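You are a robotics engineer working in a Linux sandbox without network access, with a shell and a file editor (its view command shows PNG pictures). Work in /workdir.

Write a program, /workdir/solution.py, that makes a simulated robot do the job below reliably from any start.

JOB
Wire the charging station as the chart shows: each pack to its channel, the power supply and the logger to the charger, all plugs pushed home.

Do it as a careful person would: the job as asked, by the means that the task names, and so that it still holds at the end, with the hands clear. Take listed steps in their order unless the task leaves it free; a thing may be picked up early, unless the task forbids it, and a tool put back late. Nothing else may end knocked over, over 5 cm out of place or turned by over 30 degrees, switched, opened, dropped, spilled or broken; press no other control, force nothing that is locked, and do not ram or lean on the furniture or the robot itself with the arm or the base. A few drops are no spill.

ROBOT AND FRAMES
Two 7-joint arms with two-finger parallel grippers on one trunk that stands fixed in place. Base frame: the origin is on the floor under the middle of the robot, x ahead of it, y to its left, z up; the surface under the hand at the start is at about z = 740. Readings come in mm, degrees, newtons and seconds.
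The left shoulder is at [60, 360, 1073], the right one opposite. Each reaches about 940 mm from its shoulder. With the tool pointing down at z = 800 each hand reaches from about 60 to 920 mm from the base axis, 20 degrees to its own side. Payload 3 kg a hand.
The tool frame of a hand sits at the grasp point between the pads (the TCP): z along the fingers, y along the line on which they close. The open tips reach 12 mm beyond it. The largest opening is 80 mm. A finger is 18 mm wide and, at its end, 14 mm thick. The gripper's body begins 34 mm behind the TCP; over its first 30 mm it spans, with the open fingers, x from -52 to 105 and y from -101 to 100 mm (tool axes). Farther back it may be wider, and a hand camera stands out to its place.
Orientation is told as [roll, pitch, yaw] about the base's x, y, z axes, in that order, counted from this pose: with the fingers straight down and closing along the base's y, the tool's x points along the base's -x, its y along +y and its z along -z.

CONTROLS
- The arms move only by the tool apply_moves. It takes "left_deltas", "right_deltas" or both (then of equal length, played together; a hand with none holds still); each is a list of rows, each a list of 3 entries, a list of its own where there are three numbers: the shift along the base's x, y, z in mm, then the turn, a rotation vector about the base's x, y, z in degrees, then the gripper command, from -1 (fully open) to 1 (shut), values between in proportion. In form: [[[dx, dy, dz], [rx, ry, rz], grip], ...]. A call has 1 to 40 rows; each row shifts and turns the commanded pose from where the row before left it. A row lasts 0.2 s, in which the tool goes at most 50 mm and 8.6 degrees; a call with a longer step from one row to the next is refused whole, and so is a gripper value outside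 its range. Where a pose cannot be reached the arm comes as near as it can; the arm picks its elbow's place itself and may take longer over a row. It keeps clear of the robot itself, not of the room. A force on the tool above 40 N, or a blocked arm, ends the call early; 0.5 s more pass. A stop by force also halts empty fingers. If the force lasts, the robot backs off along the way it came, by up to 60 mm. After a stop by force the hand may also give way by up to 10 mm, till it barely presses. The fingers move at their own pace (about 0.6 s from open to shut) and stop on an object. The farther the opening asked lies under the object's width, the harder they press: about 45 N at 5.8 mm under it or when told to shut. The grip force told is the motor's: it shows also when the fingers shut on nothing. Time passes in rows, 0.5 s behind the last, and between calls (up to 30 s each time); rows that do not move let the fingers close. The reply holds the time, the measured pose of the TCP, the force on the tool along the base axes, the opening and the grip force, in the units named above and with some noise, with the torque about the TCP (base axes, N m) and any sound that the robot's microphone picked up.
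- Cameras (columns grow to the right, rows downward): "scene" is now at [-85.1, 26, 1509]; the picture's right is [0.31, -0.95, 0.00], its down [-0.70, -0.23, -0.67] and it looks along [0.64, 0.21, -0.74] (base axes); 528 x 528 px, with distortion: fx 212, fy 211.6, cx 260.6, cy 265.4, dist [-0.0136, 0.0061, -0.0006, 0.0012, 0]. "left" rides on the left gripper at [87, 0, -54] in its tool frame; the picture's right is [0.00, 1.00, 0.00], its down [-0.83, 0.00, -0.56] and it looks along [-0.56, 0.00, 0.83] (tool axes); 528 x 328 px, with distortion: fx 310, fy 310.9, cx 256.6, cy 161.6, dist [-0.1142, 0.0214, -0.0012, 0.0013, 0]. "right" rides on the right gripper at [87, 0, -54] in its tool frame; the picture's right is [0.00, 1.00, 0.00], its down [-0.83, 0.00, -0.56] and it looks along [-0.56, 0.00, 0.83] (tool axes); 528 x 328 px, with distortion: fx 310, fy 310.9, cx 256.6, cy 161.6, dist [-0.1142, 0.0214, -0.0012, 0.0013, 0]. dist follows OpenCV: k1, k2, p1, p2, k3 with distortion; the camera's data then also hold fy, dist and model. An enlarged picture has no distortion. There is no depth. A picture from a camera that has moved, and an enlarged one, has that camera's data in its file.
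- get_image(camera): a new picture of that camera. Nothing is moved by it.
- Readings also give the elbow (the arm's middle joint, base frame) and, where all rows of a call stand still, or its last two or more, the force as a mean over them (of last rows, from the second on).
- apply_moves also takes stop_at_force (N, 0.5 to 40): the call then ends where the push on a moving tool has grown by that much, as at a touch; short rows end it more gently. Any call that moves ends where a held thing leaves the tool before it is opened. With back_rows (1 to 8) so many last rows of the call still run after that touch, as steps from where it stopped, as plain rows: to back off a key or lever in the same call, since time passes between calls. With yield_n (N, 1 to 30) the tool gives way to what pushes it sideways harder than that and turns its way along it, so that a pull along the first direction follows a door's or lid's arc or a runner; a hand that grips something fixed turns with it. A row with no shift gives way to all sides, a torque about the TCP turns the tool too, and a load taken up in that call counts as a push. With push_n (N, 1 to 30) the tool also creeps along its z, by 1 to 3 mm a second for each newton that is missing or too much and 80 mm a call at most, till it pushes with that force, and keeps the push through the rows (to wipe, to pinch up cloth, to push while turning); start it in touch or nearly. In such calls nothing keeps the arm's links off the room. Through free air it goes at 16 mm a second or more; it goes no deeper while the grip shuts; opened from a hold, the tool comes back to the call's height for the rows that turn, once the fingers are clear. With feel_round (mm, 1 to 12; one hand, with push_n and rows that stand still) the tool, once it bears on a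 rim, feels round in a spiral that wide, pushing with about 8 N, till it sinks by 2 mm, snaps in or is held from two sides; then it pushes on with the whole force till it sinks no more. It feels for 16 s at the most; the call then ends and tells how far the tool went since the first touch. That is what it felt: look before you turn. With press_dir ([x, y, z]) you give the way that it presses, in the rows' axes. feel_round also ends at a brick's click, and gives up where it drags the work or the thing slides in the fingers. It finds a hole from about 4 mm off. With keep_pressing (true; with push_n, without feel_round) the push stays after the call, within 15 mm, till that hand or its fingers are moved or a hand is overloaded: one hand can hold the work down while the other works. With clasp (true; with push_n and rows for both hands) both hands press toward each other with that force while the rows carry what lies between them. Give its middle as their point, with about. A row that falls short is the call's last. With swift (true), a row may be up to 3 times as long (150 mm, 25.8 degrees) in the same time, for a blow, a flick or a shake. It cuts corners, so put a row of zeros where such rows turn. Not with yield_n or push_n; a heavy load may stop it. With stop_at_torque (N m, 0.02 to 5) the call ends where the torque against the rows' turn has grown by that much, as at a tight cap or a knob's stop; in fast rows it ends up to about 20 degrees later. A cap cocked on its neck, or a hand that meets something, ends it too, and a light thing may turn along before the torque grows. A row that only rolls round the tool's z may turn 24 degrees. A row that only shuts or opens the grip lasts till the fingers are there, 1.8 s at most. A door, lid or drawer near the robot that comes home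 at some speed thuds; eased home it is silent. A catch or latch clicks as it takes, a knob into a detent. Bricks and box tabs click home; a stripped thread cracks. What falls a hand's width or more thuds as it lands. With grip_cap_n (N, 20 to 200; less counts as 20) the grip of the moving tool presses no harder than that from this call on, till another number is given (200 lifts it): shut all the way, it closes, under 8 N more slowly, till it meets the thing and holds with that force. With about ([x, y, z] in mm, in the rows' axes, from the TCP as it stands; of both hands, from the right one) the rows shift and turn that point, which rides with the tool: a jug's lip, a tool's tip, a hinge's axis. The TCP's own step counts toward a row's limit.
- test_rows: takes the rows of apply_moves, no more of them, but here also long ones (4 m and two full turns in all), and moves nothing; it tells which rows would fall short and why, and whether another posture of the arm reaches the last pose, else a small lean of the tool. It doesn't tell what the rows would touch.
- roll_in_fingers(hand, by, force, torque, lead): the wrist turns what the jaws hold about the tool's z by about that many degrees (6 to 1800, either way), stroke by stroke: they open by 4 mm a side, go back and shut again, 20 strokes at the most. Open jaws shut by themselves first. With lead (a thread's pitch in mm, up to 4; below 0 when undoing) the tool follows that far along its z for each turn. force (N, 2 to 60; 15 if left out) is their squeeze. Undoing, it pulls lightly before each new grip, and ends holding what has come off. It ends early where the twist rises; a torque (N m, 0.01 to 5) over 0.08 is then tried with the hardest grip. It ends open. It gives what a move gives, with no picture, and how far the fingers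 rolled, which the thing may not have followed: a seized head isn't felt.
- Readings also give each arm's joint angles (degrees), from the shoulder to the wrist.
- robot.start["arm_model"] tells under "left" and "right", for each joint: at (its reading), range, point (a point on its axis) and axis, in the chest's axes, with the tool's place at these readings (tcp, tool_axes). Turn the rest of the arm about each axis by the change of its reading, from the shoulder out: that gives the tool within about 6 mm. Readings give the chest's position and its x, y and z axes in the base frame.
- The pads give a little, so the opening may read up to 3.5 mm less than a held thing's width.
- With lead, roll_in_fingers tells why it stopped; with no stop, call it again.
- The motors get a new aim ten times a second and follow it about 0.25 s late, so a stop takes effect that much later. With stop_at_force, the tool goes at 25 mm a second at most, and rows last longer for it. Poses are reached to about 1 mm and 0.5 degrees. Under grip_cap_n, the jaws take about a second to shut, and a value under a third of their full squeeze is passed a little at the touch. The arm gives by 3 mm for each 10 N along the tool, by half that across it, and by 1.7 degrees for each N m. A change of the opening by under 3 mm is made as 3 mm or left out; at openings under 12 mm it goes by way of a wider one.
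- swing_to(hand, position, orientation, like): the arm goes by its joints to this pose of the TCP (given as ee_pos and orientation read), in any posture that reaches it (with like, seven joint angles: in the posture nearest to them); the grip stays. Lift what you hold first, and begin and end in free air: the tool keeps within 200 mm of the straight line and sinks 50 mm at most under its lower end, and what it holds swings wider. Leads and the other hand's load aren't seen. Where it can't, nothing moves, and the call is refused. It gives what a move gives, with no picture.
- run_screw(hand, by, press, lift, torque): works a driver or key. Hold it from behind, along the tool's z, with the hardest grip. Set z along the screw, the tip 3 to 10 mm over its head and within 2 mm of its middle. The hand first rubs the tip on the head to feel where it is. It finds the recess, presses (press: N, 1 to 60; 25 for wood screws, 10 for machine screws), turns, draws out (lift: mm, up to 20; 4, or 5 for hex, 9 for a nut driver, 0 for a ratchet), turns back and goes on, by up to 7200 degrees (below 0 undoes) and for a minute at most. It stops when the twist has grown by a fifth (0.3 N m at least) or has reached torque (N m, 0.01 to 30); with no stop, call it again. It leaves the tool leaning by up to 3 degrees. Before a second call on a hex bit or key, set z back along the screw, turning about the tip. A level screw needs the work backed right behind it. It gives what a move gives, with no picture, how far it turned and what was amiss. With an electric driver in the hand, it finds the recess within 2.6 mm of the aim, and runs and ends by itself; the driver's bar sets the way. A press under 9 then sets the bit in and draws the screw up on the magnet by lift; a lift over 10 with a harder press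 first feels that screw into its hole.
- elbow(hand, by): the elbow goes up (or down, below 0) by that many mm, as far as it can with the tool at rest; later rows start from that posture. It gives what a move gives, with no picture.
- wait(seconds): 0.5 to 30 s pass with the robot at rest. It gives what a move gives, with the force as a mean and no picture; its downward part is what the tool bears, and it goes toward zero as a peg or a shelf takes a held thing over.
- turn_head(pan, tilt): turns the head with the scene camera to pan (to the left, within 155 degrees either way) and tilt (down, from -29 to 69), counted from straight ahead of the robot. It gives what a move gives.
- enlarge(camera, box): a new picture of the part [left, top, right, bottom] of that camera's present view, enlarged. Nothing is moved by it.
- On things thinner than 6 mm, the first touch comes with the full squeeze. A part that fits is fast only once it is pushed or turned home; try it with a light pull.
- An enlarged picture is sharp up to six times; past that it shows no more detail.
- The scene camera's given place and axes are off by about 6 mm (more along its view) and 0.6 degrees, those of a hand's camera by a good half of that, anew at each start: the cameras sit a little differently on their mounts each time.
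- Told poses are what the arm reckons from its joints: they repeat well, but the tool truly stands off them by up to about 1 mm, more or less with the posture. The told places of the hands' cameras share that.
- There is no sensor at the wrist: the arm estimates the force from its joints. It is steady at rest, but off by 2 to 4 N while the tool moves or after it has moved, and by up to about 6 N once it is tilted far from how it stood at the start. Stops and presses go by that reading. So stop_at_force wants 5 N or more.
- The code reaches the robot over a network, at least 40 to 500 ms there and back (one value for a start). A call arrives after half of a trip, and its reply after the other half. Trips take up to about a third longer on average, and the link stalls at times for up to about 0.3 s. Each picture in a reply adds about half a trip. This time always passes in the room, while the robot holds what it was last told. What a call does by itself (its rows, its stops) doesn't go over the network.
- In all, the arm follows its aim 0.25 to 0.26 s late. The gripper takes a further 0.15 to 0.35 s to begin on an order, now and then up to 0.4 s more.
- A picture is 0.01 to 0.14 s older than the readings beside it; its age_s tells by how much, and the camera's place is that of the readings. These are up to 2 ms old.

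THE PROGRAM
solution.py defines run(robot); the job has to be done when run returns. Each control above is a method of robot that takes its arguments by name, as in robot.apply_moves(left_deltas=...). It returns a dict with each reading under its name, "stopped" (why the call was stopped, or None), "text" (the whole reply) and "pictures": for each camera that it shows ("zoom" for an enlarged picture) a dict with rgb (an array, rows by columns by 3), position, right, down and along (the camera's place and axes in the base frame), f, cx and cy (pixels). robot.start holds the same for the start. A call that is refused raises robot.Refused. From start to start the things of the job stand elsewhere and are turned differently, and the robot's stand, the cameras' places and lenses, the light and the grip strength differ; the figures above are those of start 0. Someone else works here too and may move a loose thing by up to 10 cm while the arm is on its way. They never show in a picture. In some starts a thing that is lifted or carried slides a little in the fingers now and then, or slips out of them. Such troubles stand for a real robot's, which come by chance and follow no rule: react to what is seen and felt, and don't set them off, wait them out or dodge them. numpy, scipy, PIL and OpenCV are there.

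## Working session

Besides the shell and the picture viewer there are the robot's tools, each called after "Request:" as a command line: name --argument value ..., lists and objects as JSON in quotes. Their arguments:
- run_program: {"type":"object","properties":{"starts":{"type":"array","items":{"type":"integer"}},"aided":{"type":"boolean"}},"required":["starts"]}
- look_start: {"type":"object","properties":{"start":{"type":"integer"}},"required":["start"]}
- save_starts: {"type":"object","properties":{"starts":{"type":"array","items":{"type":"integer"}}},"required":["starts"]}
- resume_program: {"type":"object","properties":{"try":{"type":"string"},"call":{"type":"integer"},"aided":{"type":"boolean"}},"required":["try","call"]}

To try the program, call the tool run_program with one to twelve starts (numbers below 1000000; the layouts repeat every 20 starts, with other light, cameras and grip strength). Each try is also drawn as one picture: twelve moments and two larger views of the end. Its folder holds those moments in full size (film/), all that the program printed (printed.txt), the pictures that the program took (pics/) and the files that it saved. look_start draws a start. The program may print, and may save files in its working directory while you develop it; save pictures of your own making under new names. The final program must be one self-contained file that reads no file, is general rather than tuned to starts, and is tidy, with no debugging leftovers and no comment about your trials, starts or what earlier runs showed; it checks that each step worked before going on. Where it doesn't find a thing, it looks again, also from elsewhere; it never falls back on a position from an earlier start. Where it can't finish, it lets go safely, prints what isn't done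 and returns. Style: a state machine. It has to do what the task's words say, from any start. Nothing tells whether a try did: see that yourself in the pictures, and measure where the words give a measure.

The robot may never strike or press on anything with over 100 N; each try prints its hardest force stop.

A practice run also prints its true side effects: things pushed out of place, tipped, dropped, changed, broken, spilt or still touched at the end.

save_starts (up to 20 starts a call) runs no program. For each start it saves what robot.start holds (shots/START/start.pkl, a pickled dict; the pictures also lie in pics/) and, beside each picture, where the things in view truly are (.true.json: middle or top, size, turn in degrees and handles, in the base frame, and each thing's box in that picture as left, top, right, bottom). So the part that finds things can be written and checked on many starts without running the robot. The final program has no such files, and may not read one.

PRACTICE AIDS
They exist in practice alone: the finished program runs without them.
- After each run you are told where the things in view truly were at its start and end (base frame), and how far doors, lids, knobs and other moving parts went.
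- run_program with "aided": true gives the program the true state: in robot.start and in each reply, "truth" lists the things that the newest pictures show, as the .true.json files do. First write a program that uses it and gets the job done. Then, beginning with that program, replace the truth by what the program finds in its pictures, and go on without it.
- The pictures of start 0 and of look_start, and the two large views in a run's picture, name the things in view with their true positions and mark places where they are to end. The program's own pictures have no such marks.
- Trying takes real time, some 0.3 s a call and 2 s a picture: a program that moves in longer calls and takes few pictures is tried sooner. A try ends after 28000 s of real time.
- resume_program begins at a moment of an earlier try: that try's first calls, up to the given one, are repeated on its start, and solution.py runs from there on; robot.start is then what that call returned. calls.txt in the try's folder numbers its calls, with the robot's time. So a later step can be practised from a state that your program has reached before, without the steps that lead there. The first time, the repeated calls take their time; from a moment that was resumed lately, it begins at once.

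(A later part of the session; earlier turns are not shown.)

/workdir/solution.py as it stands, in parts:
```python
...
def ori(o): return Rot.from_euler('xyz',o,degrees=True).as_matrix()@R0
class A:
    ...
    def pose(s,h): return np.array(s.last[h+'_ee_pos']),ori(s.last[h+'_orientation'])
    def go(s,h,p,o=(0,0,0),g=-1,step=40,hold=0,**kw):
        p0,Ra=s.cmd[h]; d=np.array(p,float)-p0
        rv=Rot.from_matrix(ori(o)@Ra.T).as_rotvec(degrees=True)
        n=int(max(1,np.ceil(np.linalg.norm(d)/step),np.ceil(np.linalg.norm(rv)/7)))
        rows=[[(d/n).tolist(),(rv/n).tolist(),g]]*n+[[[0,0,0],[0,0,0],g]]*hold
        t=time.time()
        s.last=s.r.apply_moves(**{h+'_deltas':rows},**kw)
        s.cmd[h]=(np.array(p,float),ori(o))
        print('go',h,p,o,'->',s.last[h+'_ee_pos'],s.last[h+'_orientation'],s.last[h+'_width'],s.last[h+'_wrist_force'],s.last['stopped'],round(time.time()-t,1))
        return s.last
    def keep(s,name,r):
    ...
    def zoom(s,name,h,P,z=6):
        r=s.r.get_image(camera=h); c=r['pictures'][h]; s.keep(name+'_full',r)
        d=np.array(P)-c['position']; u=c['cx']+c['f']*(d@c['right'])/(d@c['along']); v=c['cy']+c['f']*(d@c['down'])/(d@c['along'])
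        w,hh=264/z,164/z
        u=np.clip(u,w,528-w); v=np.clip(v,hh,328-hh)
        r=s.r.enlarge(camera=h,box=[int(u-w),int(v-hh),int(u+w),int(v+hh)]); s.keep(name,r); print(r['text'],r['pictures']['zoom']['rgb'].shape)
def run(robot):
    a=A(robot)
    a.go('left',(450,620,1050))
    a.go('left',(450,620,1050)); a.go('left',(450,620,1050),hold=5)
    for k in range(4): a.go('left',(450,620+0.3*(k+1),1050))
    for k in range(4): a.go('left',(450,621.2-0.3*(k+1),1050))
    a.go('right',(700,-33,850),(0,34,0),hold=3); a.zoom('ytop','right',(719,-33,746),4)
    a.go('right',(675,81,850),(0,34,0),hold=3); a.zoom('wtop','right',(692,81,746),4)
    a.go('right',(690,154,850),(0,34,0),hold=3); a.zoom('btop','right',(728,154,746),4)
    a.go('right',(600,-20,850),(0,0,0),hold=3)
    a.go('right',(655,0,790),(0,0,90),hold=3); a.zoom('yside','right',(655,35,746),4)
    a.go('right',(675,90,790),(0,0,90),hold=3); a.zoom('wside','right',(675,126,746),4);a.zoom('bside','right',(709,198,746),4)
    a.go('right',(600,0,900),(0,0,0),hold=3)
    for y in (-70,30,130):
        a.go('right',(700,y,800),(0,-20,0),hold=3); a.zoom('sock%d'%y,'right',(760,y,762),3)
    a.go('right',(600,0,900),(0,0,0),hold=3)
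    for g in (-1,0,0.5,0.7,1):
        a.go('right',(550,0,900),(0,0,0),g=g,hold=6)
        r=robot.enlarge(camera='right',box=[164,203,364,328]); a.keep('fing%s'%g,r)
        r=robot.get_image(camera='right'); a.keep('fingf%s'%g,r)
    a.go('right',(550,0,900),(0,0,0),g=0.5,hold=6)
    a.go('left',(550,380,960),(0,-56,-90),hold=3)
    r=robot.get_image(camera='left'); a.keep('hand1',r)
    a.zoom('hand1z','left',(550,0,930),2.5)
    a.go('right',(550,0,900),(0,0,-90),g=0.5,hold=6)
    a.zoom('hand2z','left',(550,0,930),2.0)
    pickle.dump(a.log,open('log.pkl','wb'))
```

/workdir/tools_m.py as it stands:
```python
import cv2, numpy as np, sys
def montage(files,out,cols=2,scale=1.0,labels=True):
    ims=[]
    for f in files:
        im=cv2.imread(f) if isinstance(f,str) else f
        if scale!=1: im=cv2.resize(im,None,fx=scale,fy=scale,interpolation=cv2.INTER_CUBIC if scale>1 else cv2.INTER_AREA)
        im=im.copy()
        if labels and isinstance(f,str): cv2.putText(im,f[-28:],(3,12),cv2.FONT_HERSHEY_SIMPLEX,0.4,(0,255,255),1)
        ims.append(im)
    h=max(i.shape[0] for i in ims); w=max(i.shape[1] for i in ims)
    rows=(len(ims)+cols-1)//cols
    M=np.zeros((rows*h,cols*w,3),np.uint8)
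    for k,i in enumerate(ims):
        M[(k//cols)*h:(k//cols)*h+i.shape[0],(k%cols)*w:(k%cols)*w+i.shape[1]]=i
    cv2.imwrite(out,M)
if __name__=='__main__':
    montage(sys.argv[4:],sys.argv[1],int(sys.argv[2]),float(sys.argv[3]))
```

```bash
cd /workdir; head -20 runs/003_start0/printed.txt; python3 - <<'E'
import pickle
L=pickle.load(open('runs/003_start0/log.pkl','rb'))
for n,r,l in L[:6]:
    print(n); print(l['text'])
    if n=='wtop_full': break
E
```

```text
go left (450, 620, 1050) (0, 0, 0) -> [450.4, 618.6, 1050.1] [0.1, 0.0, -0.1] 80.0 [0.1, -0.6, -0.1] None 1.6
go left (450, 620, 1050) (0, 0, 0) -> [450.1, 619.9, 1050.0] [0.1, 0.0, -0.1] 80.0 [0.0, -0.6, -0.1] None 1.2
go left (450, 620, 1050) (0, 0, 0) -> [450.2, 619.8, 1050.0] [0.1, 0.0, -0.1] 80.0 [0.0, -0.6, -0.1] None 1.2
go left (450, 620.3, 1050) (0, 0, 0) -> [450.2, 619.8, 1049.9] [0.1, 0.0, -0.1] 80.0 [0.1, -0.8, -0.3] None 1.3
go left (450, 620.6, 1050) (0, 0, 0) -> [450.2, 619.8, 1049.9] [0.1, 0.0, -0.1] 80.0 [0.0, -0.7, -0.3] None 0.5
go left (450, 620.9, 1050) (0, 0, 0) -> [449.8, 620.6, 1050.0] [0.1, 0.0, 0.0] 80.0 [0.0, -0.4, 0.4] None 0.5
go left (450, 621.2, 1050) (0, 0, 0) -> [449.8, 620.6, 1050.0] [0.1, 0.0, -0.1] 80.0 [-0.1, -0.5, 0.5] None 0.7
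go left (450, 620.9000000000001, 1050) (0, 0, 0) -> [449.8, 620.6, 1050.0] [0.1, 0.0, -0.1] 80.0 [-0.1, -0.3, 0.3] None 0.6
go left (450, 620.6, 1050) (0, 0, 0) -> [449.8, 620.6, 1050.0] [0.1, 0.0, -0.1] 80.0 [-0.1, -0.3, 0.6] None 0.6
go left (450, 620.3000000000001, 1050) (0, 0, 0) -> [450.1, 619.8, 1049.8] [0.1, 0.0, -0.1] 80.0 [-0.4, -0.6, 0.1] None 0.6
go left (450, 620.0, 1050) (0, 0, 0) -> [450.1, 619.8, 1049.8] [0.1, 0.0, -0.1] 80.0 [-0.1, -0.5, 0.0] None 1.2
go right (700, -33, 850) (0, 34, 0) -> [680.5, -29.0, 870.1] [-0.1, 30.3, 0.1] 80.0 [-0.4, 0.9, -0.4] None 1.8
3.81 times; it has an f, cx and cy of its own (328, 528, 3)
go right (675, 81, 850) (0, 34, 0) -> [678.3, -23.3, 870.1] [-0.2, 30.2, 0.1] 80.0 [0.3, -0.4, 0.5] None 0.8
3.60 times; it has an f, cx and cy of its own (328, 528, 3)
go right (690, 154, 850) (0, 34, 0) -> [677.8, -22.6, 869.9] [-0.2, 30.3, 0.1] 80.0 [0.2, -1.0, 1.3] None 0.7
3.28 times; it has an f, cx and cy of its own (328, 528, 3)
go right (600, -20, 850) (0, 0, 0) -> [587.8, -196.3, 870.0] [0.2, -3.7, -0.1] 80.0 [1.2, 2.0, -1.1] None 2.2
go right (655, 0, 790) (0, 0, 90) -> [642.6, -177.0, 810.1] [0.2, -3.5, 89.9] 80.0 [-0.4, 1.4, 0.7] None 2.9
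3.71 times; it has an f, cx and cy of its own (328, 528, 3)
ytop_full
t: 14.5
left_ee_pos: [450.0, 619.9, 1049.9]
left_orientation: [0.1, 0.0, 0.0]
left_wrist_force: [1.2, 0.3, -1.1]
left_wrist_torque: [0.0, 0.14, -0.2]
left_width: 80.0
left_finger_force: 0.2
left_joint angles: [-23.8, -12.3, -9.5, 135.5, -2.5, 56.6, -31.8]
left_elbow: [66.0, 377.1, 1399.0]
right_ee_pos: [680.5, -29.0, 870.1]
right_orientation: [-0.1, 30.3, 0.1]
right_wrist_force: [-0.4, 0.9, -0.4]
right_wrist_torque: [0.05, -0.06, -0.08]
right_width: 80.0
right_finger_force: 0.1
right_joint angles: [22.9, 73.0, 4.7, 28.8, 8.1, 105.8, 25.4]
right_elbow: [358.0, -227.1, 1087.0]
right hand out of reach, approached as far as the arm can: row 7 (row 7: the arm is stretched; short by 28.0 mm and 4.0 degrees)
right joints allow a turn about the tool's z of: [90.0, -240.0]
chest position: [-0.1, -0.0, 1073.0]
chest axes: [[1.0, 0.0, 0.0], [0.0, 1.0, 0.0], [0.0, 0.0, 1.0]]
head pan, tilt: [18.2, 47.6]
ytop
t: 14.5
left_ee_pos: [450.0, 619.9, 1049.9]
left_orientation: [0.1, 0.0, 0.0]
left_wrist_force: [1.2, 0.3, -1.1]
left_wrist_torque: [0.0, 0.14, -0.2]
left_width: 80.0
left_finger_force: 0.2
left_joint angles: [-23.8, -12.3, -9.5, 135.5, -2.5, 56.6, -31.8]
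left_elbow: [66.0, 377.1, 1399.0]
right_ee_pos: [680.5, -29.0, 870.1]
right_orientation: [-0.1, 30.3, 0.1]
right_wrist_force: [-0.4, 0.9, -0.4]
right_wrist_torque: [0.05, -0.06, -0.08]
right_width: 80.0
right_finger_force: 0.1
right_joint angles: [22.9, 73.0, 4.7, 28.8, 8.1, 105.8, 25.4]
right_elbow: [358.0, -227.1, 1087.0]
right hand out of reach, approached as far as the arm can: row 7 (row 7: the arm is stretched; short by 28.0 mm and 4.0 degrees)
right joints allow a turn about the tool's z of: [90.0, -240.0]
chest position: [-0.1, -0.0, 1073.0]
chest axes: [[1.0, 0.0, 0.0], [0.0, 1.0, 0.0], [0.0, 0.0, 1.0]]
head pan, tilt: [18.2, 47.6]
wtop_full
t: 15.7
left_ee_pos: [450.1, 619.9, 1049.8]
left_orientation: [0.1, 0.0, -0.1]
left_wrist_force: [1.0, 0.5, -1.0]
left_wrist_torque: [-0.03, 0.13, -0.2]
left_width: 80.0
left_finger_force: 0.1
left_joint angles: [-23.8, -12.3, -9.5, 135.5, -2.5, 56.6, -31.8]
left_elbow: [66.0, 377.1, 1399.0]
right_ee_pos: [678.3, -23.3, 870.1]
right_orientation: [-0.2, 30.2, 0.1]
right_wrist_force: [0.3, -0.4, 0.5]
right_wrist_torque: [0.24, -0.14, -0.14]
right_width: 80.0
right_finger_force: 0.0
right_joint angles: [23.3, 73.6, 4.9, 27.7, 8.1, 106.2, 26.0]
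right_elbow: [356.9, -225.1, 1083.0]
right hand out of reach, approached as far as the arm can: row 1 (row 1: the arm is stretched; short by 33.0 mm and 0.0 degrees)
right joints allow a turn about the tool's z of: [90.0, -240.0]
chest position: [-0.1, -0.0, 1073.0]
chest axes: [[1.0, 0.0, 0.0], [0.0, 1.0, 0.0], [0.0, 0.0, 1.0]]
head pan, tilt: [18.2, 47.6]
```

```bash
cd /workdir; python3 - <<'E'
s=open('solution.py').read()
s=s.replace("""        s.cmd[h]=(np.array(p,float),ori(o))
""","""        s.cmd[h]=(np.array(p,float),ori(o))
        if 'out of reach' in s.last['text'] or s.last['stopped']: s.cmd[h]=s.pose(h); print('SHORT')
""")
s=s[:s.index('def run')]+'''def run(robot):
    a=A(robot)
    a.go('right',(500,-330,1000))
    h='left'
    a.go(h,(640,480,850),(0,25,0),hold=3); a.zoom('ytop',h,(702,480,746),5)
    a.go(h,(640,126,850),(0,20,0),hold=3); a.zoom('wtop',h,(675,126,746),5)
    a.go(h,(670,198,850),(0,20,0),hold=3); a.zoom('btop',h,(709,198,746),5)
    a.go(h,(640,500,850),(0,0,0),hold=3)
    a.go(h,(680,545,800),(0,-15,-80),hold=3); a.zoom('yside',h,(687,526,746),4)
    a.go(h,(660,215,800),(0,-10,-80),hold=3); a.zoom('bside',h,(709,198,746),4); a.zoom('wside',h,(675,126,746),4)
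    a.go(h,(640,500,850),(0,0,0),hold=3)
    for y in (480,420,360,300,240,180,120,60,0,-60):
        a.go(h,(700,y,805),(0,-20,0),hold=3); a.zoom('sock%d'%y,h,(760,y,762),2.5)
    a.go(h,(550,380,960),(0,0,0),hold=3)
    a.go(h,(550,380,960),(0,-56,-90),hold=3)
    a.go('right',(550,0,900),(0,0,0),g=0.5,hold=6)
    a.zoom('hand1z','left',(550,0,930),2.5)
    a.go('right',(550,0,900),(0,0,-90),g=0.5,hold=6)
    a.zoom('hand2z','left',(550,0,930),2.0)
    pickle.dump(a.log,open('log.pkl','wb'))
'''
open('solution.py','w').write(s)
E
cat > dump.py <<'E'
import pickle,sys,cv2,os
run=sys.argv[1]
L=pickle.load(open(run+'/log.pkl','rb'))
os.makedirs('tmp/x',exist_ok=True)
for e in L:
    n,r=e[0],e[1]
    for c,p in r['pictures'].items(): cv2.imwrite(f'tmp/x/{n}.png',p['rgb'][:,:,::-1])
E
```

```text
(no output)
```

Request:
run_program --starts '[0]' --aided true

```text
start 0: the program ran to its end; ended at 61 s after 58 calls; force stops 0; side effects: none; picture: runs/004_start0/film.png
truly, at the start (base frame, mm): black power lead middle [603.0, 141.0, 743.0]; black power plug middle [709.0, 198.0, 746.0], turned -67.0 degrees; black power plug middle [728.0, 154.0, 746.0], turned -67.0 degrees; red charging lead middle [580.0, 466.0, 743.0]; yellow charging plug middle [687.0, 526.0, 746.0], turned -72.0 degrees; yellow charging plug middle [702.0, 480.0, 746.0], turned -72.0 degrees; red charging lead middle [608.0, 318.0, 743.0]; yellow charging plug middle [690.0, 409.0, 746.0], turned -53.0 degrees; yellow charging plug middle [719.0, 371.0, 746.0], turned -53.0 degrees; red charging lead middle [532.0, 33.0, 743.0]; yellow charging plug middle [655.0, 35.0, 746.0], turned -99.0 degrees; yellow charging plug middle [646.0, -12.0, 746.0], turned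 -98.0 degrees; red charging lead middle [600.0, -62.0, 743.0]; yellow charging plug middle [719.0, -33.0, 746.0], turned -88.0 degrees; yellow charging plug middle [721.0, -81.0, 746.0], turned -88.0 degrees; white data lead middle [569.0, 64.0, 744.0]
truly, at the end (base frame, mm): black power lead middle [603.0, 141.0, 743.0]; black power plug middle [709.0, 198.0, 746.0], turned -67.0 degrees; black power plug middle [728.0, 154.0, 746.0], turned -67.0 degrees; red charging lead middle [580.0, 466.0, 743.0]; red charging lead middle [608.0, 318.0, 743.0]; red charging lead middle [532.0, 33.0, 743.0]; yellow charging plug middle [655.0, 35.0, 746.0], turned -99.0 degrees; yellow charging plug middle [646.0, -12.0, 746.0], turned -98.0 degrees; red charging lead middle [600.0, -62.0, 743.0]; yellow charging plug middle [719.0, -33.0, 746.0], turned -88.0 degrees; yellow charging plug middle [721.0, -81.0, 746.0], turned -88.0 degrees; white data lead middle [569.0, 64.0, 744.0]; white data plug middle [675.0, 126.0, 746.0], turned -72.0 degrees; white data plug middle [692.0, 81.0, 746.0], turned -70.0 degrees; blade packet middle [565.0, -255.0, 748.0], turned -4.0 degrees; filter packet middle [705.0, -260.0, 748.0], turned 5.0 degrees
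.5] None 2.0
3.82 times; it has an f, cx and cy of its own (328, 528, 3)
3.78 times; it has an f, cx and cy of its own (328, 528, 3)
go left (640, 500, 850) (0, 0, 0) -> [639.3, 501.5, 850.6] [-0.2, -0.2, -0.2] 80.0 [1.3, -0.9, -1.1] None 2.9
go left (700, 480, 805) (0, -20, 0) -> [699.0, 481.7, 805.3] [0.1, -20.0, 0.1] 80.0 [-0.2, 0.1, -1.6] None 2.1
2.39 times; it has an f, cx and cy of its own (328, 528, 3)
go left (700, 420, 805) (0, -20, 0) -> [699.5, 421.3, 805.0] [0.1, -20.0, 0.1] 80.0 [-0.6, -0.6, -1.6] None 1.3
2.40 times; it has an f, cx and cy of its own (328, 528, 3)
go left (700, 360, 805) (0, -20, 0) -> [699.1, 360.8, 805.6] [0.1, -20.0, 0.1] 80.0 [1.4, -0.8, -1.3] None 1.4
2.38 times; it has an f, cx and cy of its own (328, 528, 3)
go left (700, 300, 805) (0, -20, 0) -> [699.3, 301.8, 804.6] [0.1, -20.0, 0.1] 80.0 [-0.2, 0.5, -1.6] None 1.4
2.38 times; it has an f, cx and cy of its own (328, 528, 3)
go left (700, 240, 805) (0, -20, 0) -> [699.3, 241.1, 805.1] [0.1, -20.0, 0.1] 80.0 [0.2, -1.1, -2.1] None 1.4
2.40 times; it has an f, cx and cy of its own (328, 528, 3)
go left (700, 180, 805) (0, -20, 0) -> [699.2, 181.2, 804.7] [0.1, -20.0, 0.1] 80.0 [0.4, 0.3, -0.9] None 1.0
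2.40 times; it has an f, cx and cy of its own (328, 528, 3)
go left (700, 120, 805) (0, -20, 0) -> [699.0, 121.1, 805.0] [0.1, -20.0, 0.1] 80.0 [0.2, -0.9, -0.6] None 1.3
2.38 times; it has an f, cx and cy of its own (328, 528, 3)
go left (700, 60, 805) (0, -20, 0) -> [698.8, 61.5, 804.9] [0.1, -20.0, 0.1] 80.0 [1.8, 0.5, -1.6] None 1.3
2.39 times; it has an f, cx and cy of its own (328, 528, 3)
go left (700, 0, 805) (0, -20, 0) -> [698.8, 1.6, 804.9] [0.1, -20.0, 0.1] 80.0 [0.8, 0.0, -2.7] None 1.3
2.40 times; it has an f, cx and cy of its own (328, 528, 3)
go left (700, -60, 805) (0, -20, 0) -> [699.1, -59.0, 805.0] [0.1, -20.0, 0.1] 80.0 [0.8, 0.4, -0.1] None 1.2
2.40 times; it has an f, cx and cy of its own (328, 528, 3)
go left (550, 380, 960) (0, 0, 0) -> [550.0, 381.0, 960.2] [0.2, -0.2, -0.3] 80.0 [1.5, -0.8, -0.9] None 3.3
go left (550, 380, 960) (0, -56, -90) -> [549.5, 380.6, 959.9] [0.1, -56.0, -90.0] 80.0 [1.6, -0.3, -0.8] None 3.5
go right (550, 0, 900) (0, 0, 0) -> [550.1, 0.3, 899.7] [-0.2, 0.2, -0.1] 20.4 [3.1, 0.8, -0.4] None 2.4
2.45 times; it has an f, cx and cy of its own (328, 528, 3)
go right (550, 0, 900) (0, 0, -90) -> [549.9, 0.7, 899.9] [0.0, 0.2, -89.6] 20.4 [0.5, 0.4, -0.5] None 3.0
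1.94 times; it has an f, cx and cy of its own (328, 528, 3)
```

```bash
cd /workdir; python3 dump.py runs/004_start0; cd tmp/x; python3 ../../tools_m.py ../a.png 3 1.2 ytop.png wtop.png btop.png yside.png wside.png bside.png hand1z.png hand2z.png hand2z_full.png sock480.png sock300.png sock60.png; cd ../..; python3 dump.py runs/003_start0; cd tmp/x;  python3 ../../tools_m.py ../b.png 3 1.2 fingf-1.png fingf0.png fingf0.7.png fing0.5.png fing0.7.png fing1.png
```

```text
(no output)
```

View /workdir/tmp/a.png

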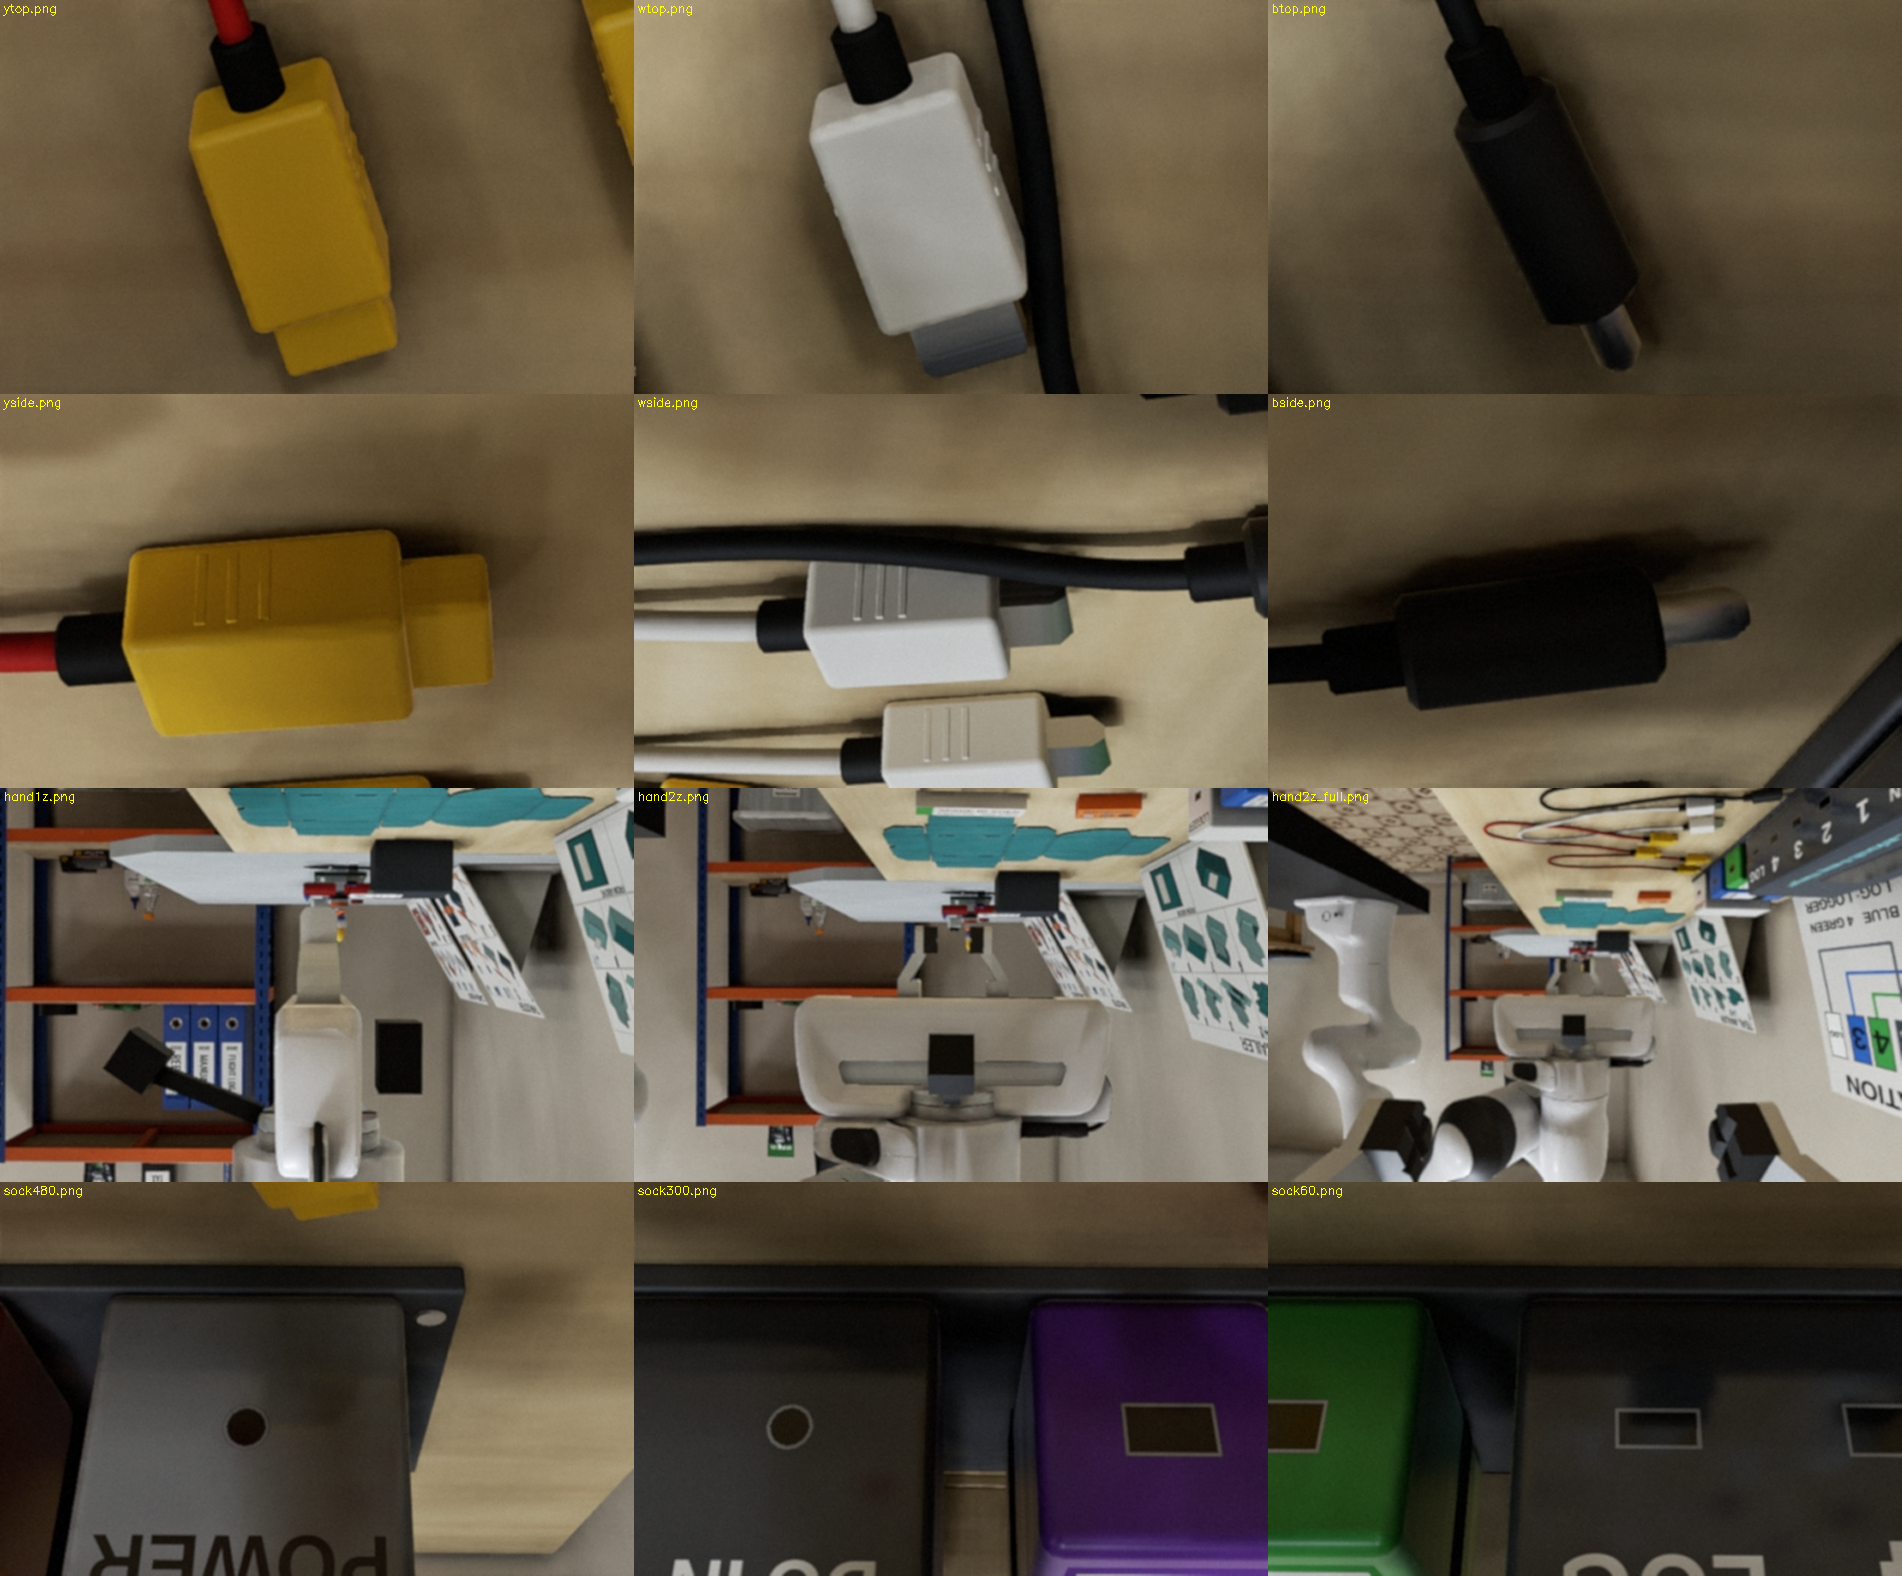

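View /workdir/tmp/b.png

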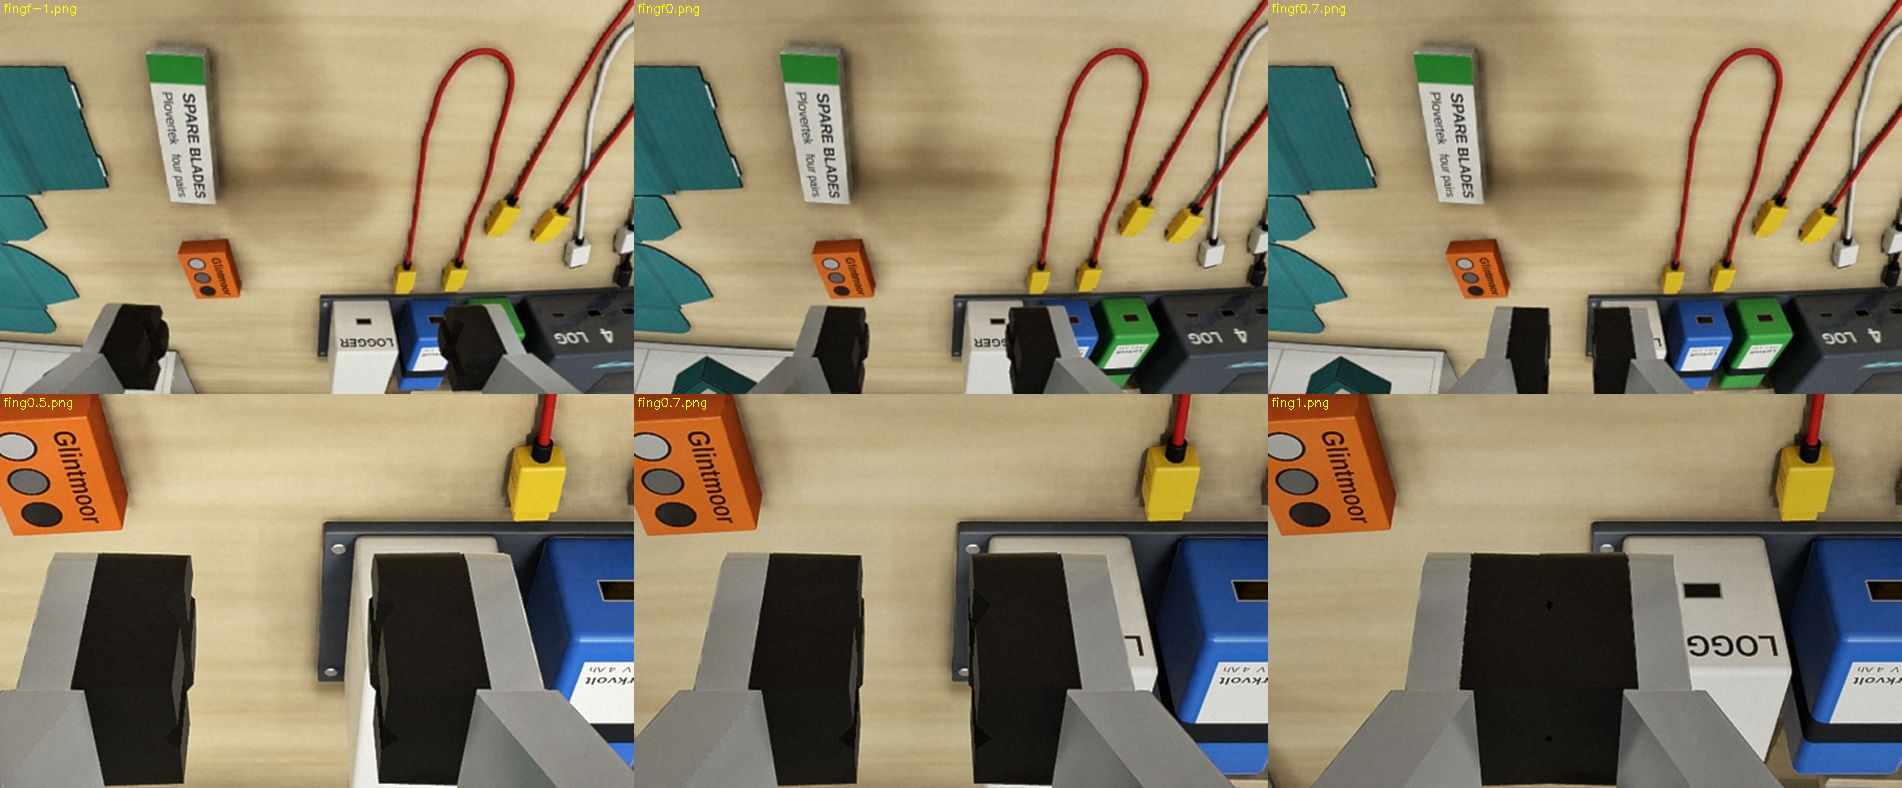

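```bash
cd /workdir; cat > geo.py <<'E'
import numpy as np, cv2
from scipy.spatial.transform import Rotation as Rot
class View:
    def __init__(s,p):
        s.rgb=p['rgb']; s.pos=np.array(p['position'],float)
        A=np.array([p['right'],p['down'],p['along']],float).T
        u,_,vt=np.linalg.svd(A); s.R=u@vt
        s.f=p['f']; s.fy=p.get('fy',p['f']); s.cx=p['cx']; s.cy=p['cy']; s.dist=np.array(p.get('dist',[0]*5),float)
    def project(s,P):
        c=(np.asarray(P,float)-s.pos)@s.R
        z=np.maximum(c[...,2],1e-3); x=c[...,0]/z; y=c[...,1]/z
        k1,k2,p1,p2,k3=s.dist; r=x*x+y*y; g=1+r*(k1+r*(k2+r*k3))
        return np.stack([s.cx+s.f*(x*g+2*p1*x*y+p2*(r+2*x*x)), s.cy+s.fy*(y*g+p1*(r+2*y*y)+2*p2*x*y)],-1)
    def ray(s,uv):
        uv=np.asarray(uv,float); K=np.array([[s.f,0,s.cx],[0,s.fy,s.cy],[0,0,1]])
        n=cv2.undistortPoints(uv.reshape(-1,1,2),K,s.dist).reshape(uv.shape)
        return np.concatenate([n,np.ones(n.shape[:-1]+(1,))],-1)@s.R.T
    def plane(s,o,a,b,ra,rb,step):
        A,B=np.meshgrid(np.arange(ra[0],ra[1],step),np.arange(rb[0],rb[1],step))
        P=np.asarray(o,float)+A[...,None]*np.asarray(a,float)+B[...,None]*np.asarray(b,float)
        uv=s.project(P).astype(np.float32)
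        return cv2.remap(s.rgb,uv[...,0],uv[...,1],cv2.INTER_CUBIC)
E
python3 - <<'E'
import pickle,numpy as np,cv2
from geo import *
L=pickle.load(open('runs/004_start0/log.pkl','rb'))
V={e[0]:View(list(e[1]['pictures'].values())[0]) for e in L}
ims=[]
for x in (752,757,762):
  for n in ('sock480_full','sock360_full','sock240_full','sock120_full','sock0_full'):
    im=V[n].plane([x,0,0],[0,-1,0],[0,0,-1],(-540,140),(-785,-735),0.4)
    cv2.putText(im,f'{x} {n}',(0,12),0,0.5,(255,255,0))
    ims.append(im)
cv2.imwrite('tmp/a.png',np.vstack(ims)[:,:,::-1])
E
```

```text
(no output)
```

View /workdir/tmp/a.png

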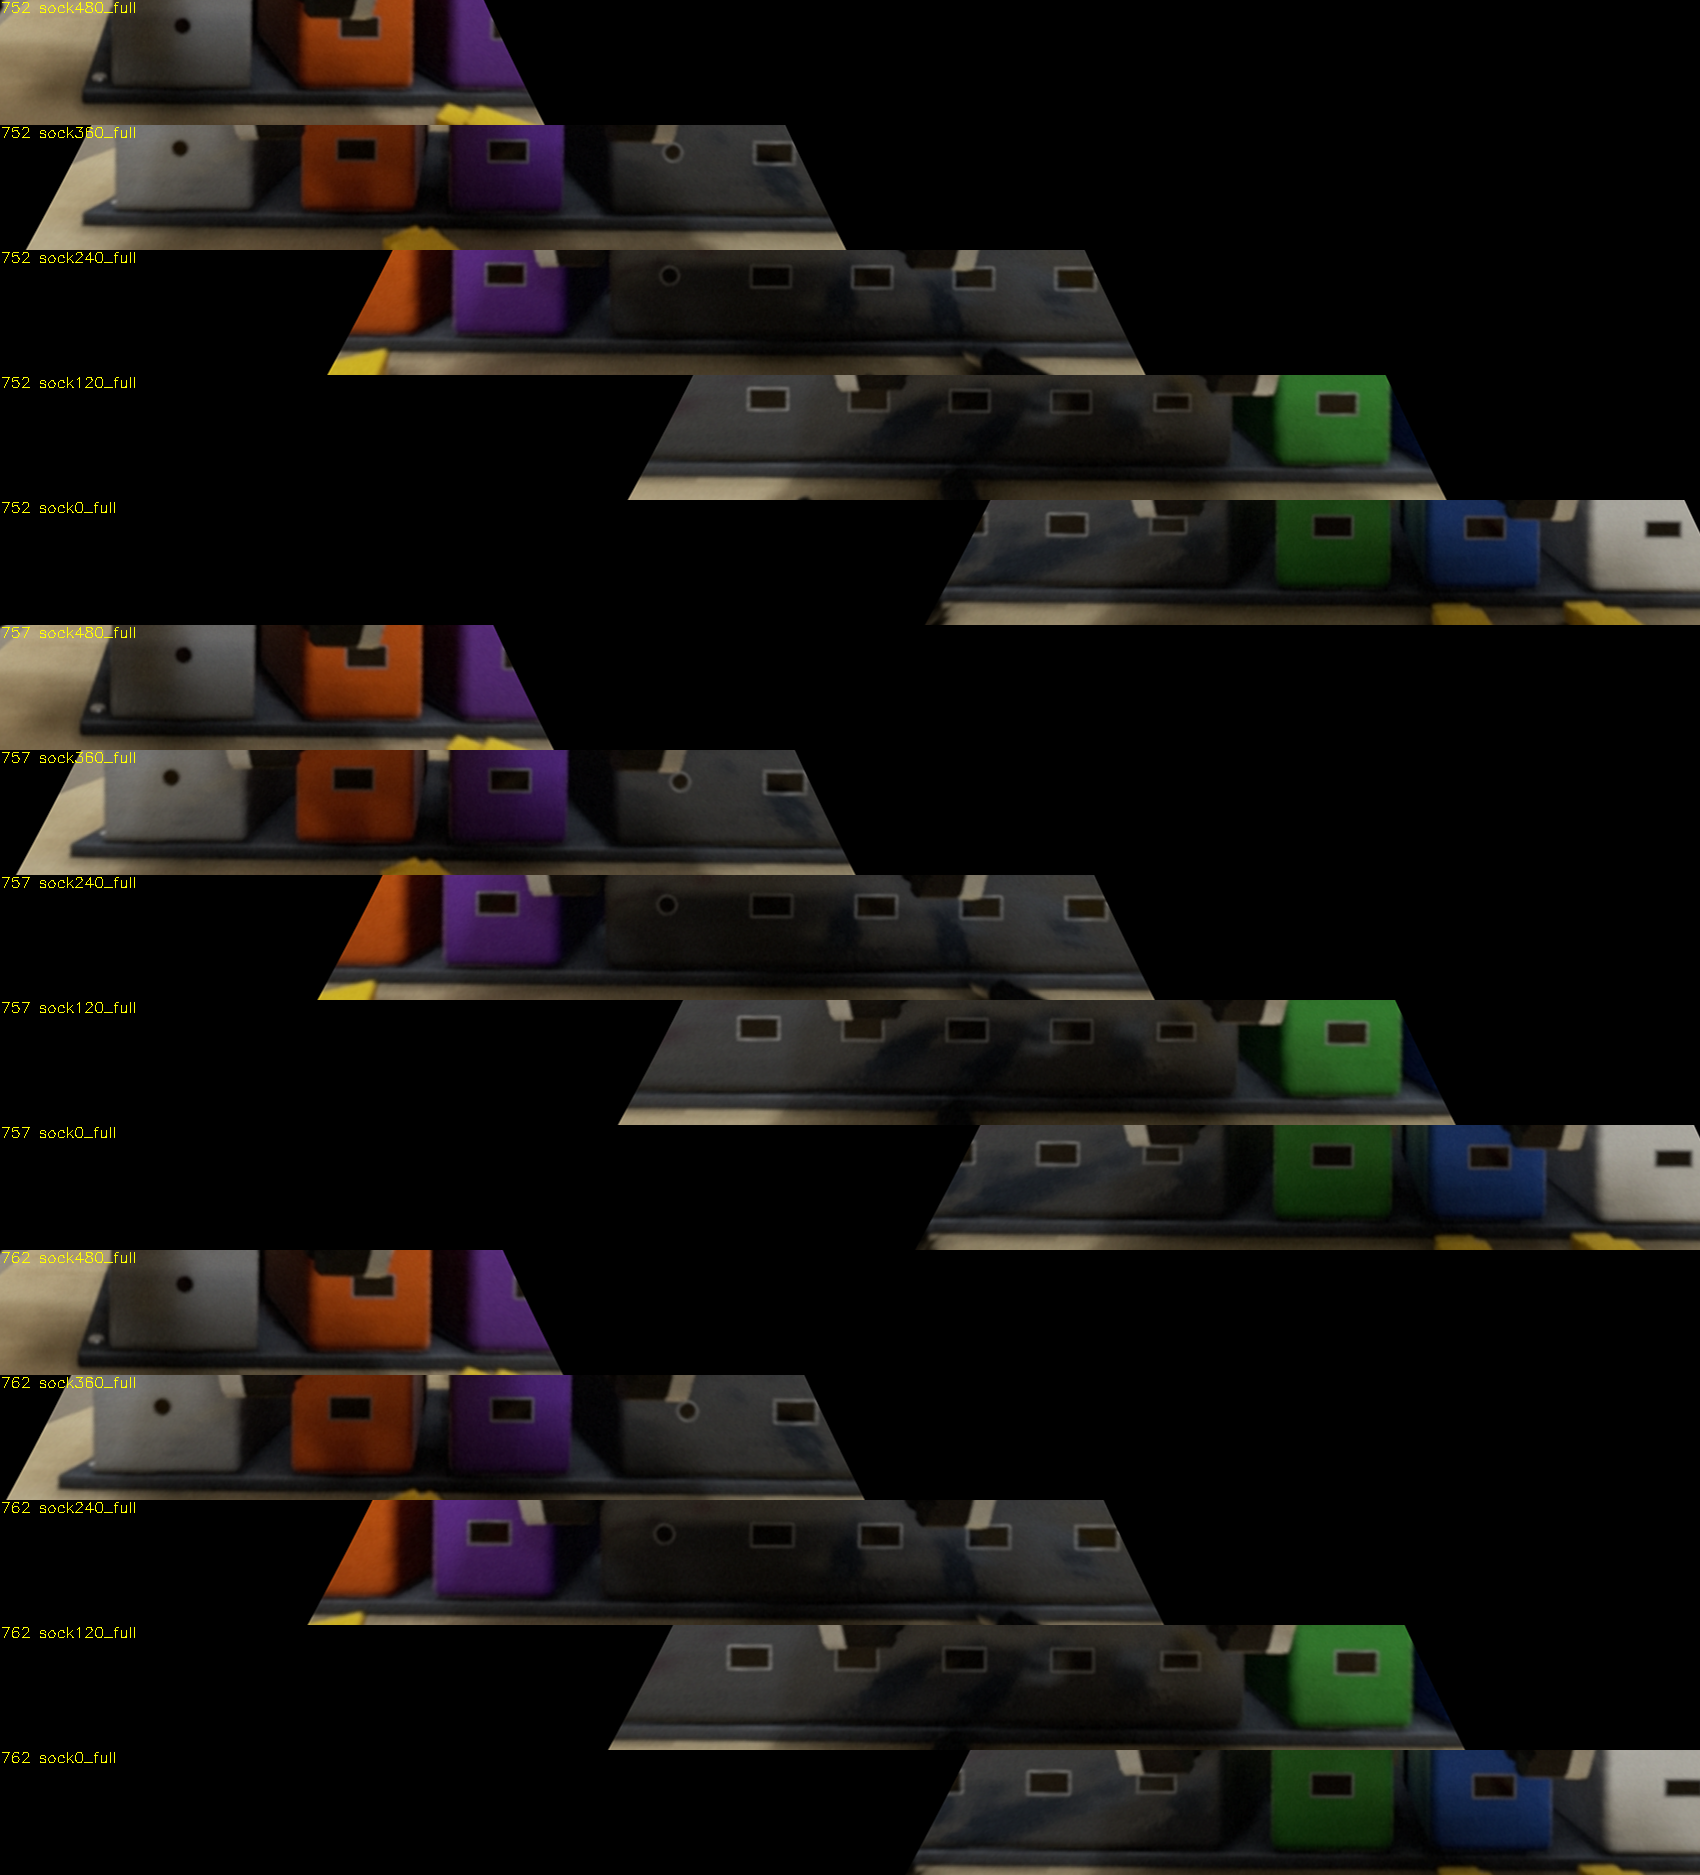

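```bash
cd /workdir; python3 - <<'E'
import pickle,numpy as np,cv2
from geo import *
L=pickle.load(open('runs/004_start0/log.pkl','rb'))
V={e[0]:View(list(e[1]['pictures'].values())[0]) for e in L}
ims=[]
for n,y in (('sock480',467),('sock420',397),('sock360',337),('sock300',272),('sock240',232),('sock180',192),('sock120',112),('sock60',72),('sock0',7),('sock-60',-53)):
    im=V[n].plane([751,y,774.5],[0,-1,0],[0,0,-1],(-12,12),(-8,8),0.05)
    im=np.clip(im.astype(float)*2,0,255).astype(np.uint8)
    g=im.astype(float).mean(2)
    print(n,np.round(g[150:170].mean(0)[::4]).astype(int).tolist()) if n in('sock240','sock300','sock60') else None
    print(n,np.round(g[:,230:250].mean(1)[::4]).astype(int).tolist()) if n in('sock240','sock300','sock60') else None
    ims.append(im)
ims+= [ims[0]*0]*2
cv2.imwrite('tmp/a.png',np.vstack([np.hstack(ims[i:i+4]) for i in (0,4,8)])[:,:,::-1])
E
```

```text
sock300 [65, 66, 63, 66, 66, 66, 67, 68, 66, 64, 65, 67, 67, 65, 65, 66, 65, 63, 64, 67, 66, 63, 66, 65, 64, 63, 64, 66, 66, 66, 64, 67, 67, 66, 65, 65, 65, 66, 68, 83, 112, 140, 142, 113, 71, 46, 41, 41, 41, 41, 42, 40, 37, 39, 41, 41, 43, 42, 41, 42, 42, 39, 40, 41, 40, 41, 40, 39, 40, 40, 40, 43, 43, 42, 60, 103, 145, 158, 138, 103, 82, 78, 75, 77, 82, 83, 82, 80, 80, 83, 82, 84, 82, 85, 85, 84, 83, 84, 84, 82, 81, 82, 82, 83, 85, 86, 85, 84, 85, 85, 85, 87, 87, 85, 87, 88, 85, 86, 87, 88]
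sock300 [80, 79, 80, 79, 76, 76, 79, 79, 80, 80, 78, 76, 74, 75, 77, 74, 87, 121, 149, 146, 111, 66, 42, 39, 40, 40, 40, 40, 40, 39, 38, 39, 41, 41, 41, 40, 41, 42, 42, 41, 40, 40, 41, 42, 42, 41, 41, 40, 38, 37, 38, 50, 85, 129, 145, 125, 95, 73, 66, 68, 69, 69, 69, 68, 69, 70, 69, 72, 70, 68, 70, 71, 68, 69, 69, 66, 67, 67, 65, 65]
sock240 [64, 64, 64, 64, 63, 62, 62, 62, 63, 63, 63, 64, 63, 62, 63, 62, 62, 62, 66, 85, 110, 117, 96, 65, 44, 42, 42, 40, 41, 44, 45, 44, 44, 44, 41, 42, 43, 43, 44, 45, 45, 44, 45, 44, 42, 43, 44, 43, 42, 42, 43, 42, 41, 43, 44, 42, 41, 43, 44, 45, 44, 44, 46, 45, 42, 43, 43, 41, 42, 43, 42, 42, 42, 43, 43, 44, 45, 43, 43, 44, 41, 43, 43, 43, 43, 42, 43, 43, 44, 44, 45, 44, 42, 42, 44, 43, 49, 80, 121, 141, 123, 88, 69, 68, 69, 70, 70, 70, 68, 67, 68, 68, 69, 67, 68, 67, 67, 64, 67, 67]
sock240 [69, 67, 68, 69, 72, 72, 69, 67, 66, 67, 68, 69, 68, 69, 82, 109, 125, 113, 81, 51, 41, 44, 45, 42, 41, 43, 44, 43, 43, 43, 43, 42, 43, 44, 46, 46, 42, 44, 45, 44, 45, 45, 43, 44, 44, 46, 44, 43, 42, 43, 42, 44, 44, 45, 45, 42, 53, 88, 121, 130, 112, 81, 66, 67, 66, 67, 65, 66, 67, 66, 64, 64, 64, 63, 61, 62, 60, 62, 63, 62]
sock60 [68, 68, 67, 66, 67, 68, 67, 68, 69, 68, 63, 62, 64, 63, 62, 62, 57, 54, 53, 52, 51, 49, 57, 88, 119, 124, 97, 54, 26, 21, 23, 24, 24, 24, 24, 23, 23, 24, 23, 23, 22, 23, 24, 23, 24, 23, 22, 23, 25, 25, 25, 27, 28, 29, 28, 27, 26, 28, 29, 28, 27, 29, 30, 29, 31, 31, 30, 29, 30, 32, 32, 29, 26, 27, 30, 29, 27, 27, 28, 31, 31, 32, 35, 36, 37, 41, 44, 48, 48, 49, 52, 50, 59, 95, 138, 156, 140, 103, 79, 76, 75, 75, 77, 78, 77, 76, 77, 77, 76, 76, 76, 75, 74, 74, 73, 75, 76, 78, 76, 76]
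sock60 [75, 77, 78, 77, 76, 74, 75, 73, 74, 76, 77, 78, 80, 81, 84, 84, 82, 90, 116, 144, 148, 124, 86, 67, 65, 64, 66, 64, 63, 65, 65, 66, 64, 61, 58, 58, 52, 45, 39, 33, 26, 23, 20, 16, 14, 13, 13, 10, 19, 54, 98, 125, 117, 84, 45, 33, 33, 33, 30, 29, 30, 29, 30, 30, 29, 30, 29, 29, 28, 28, 30, 32, 31, 30, 28, 26, 26, 27, 27, 28]
```

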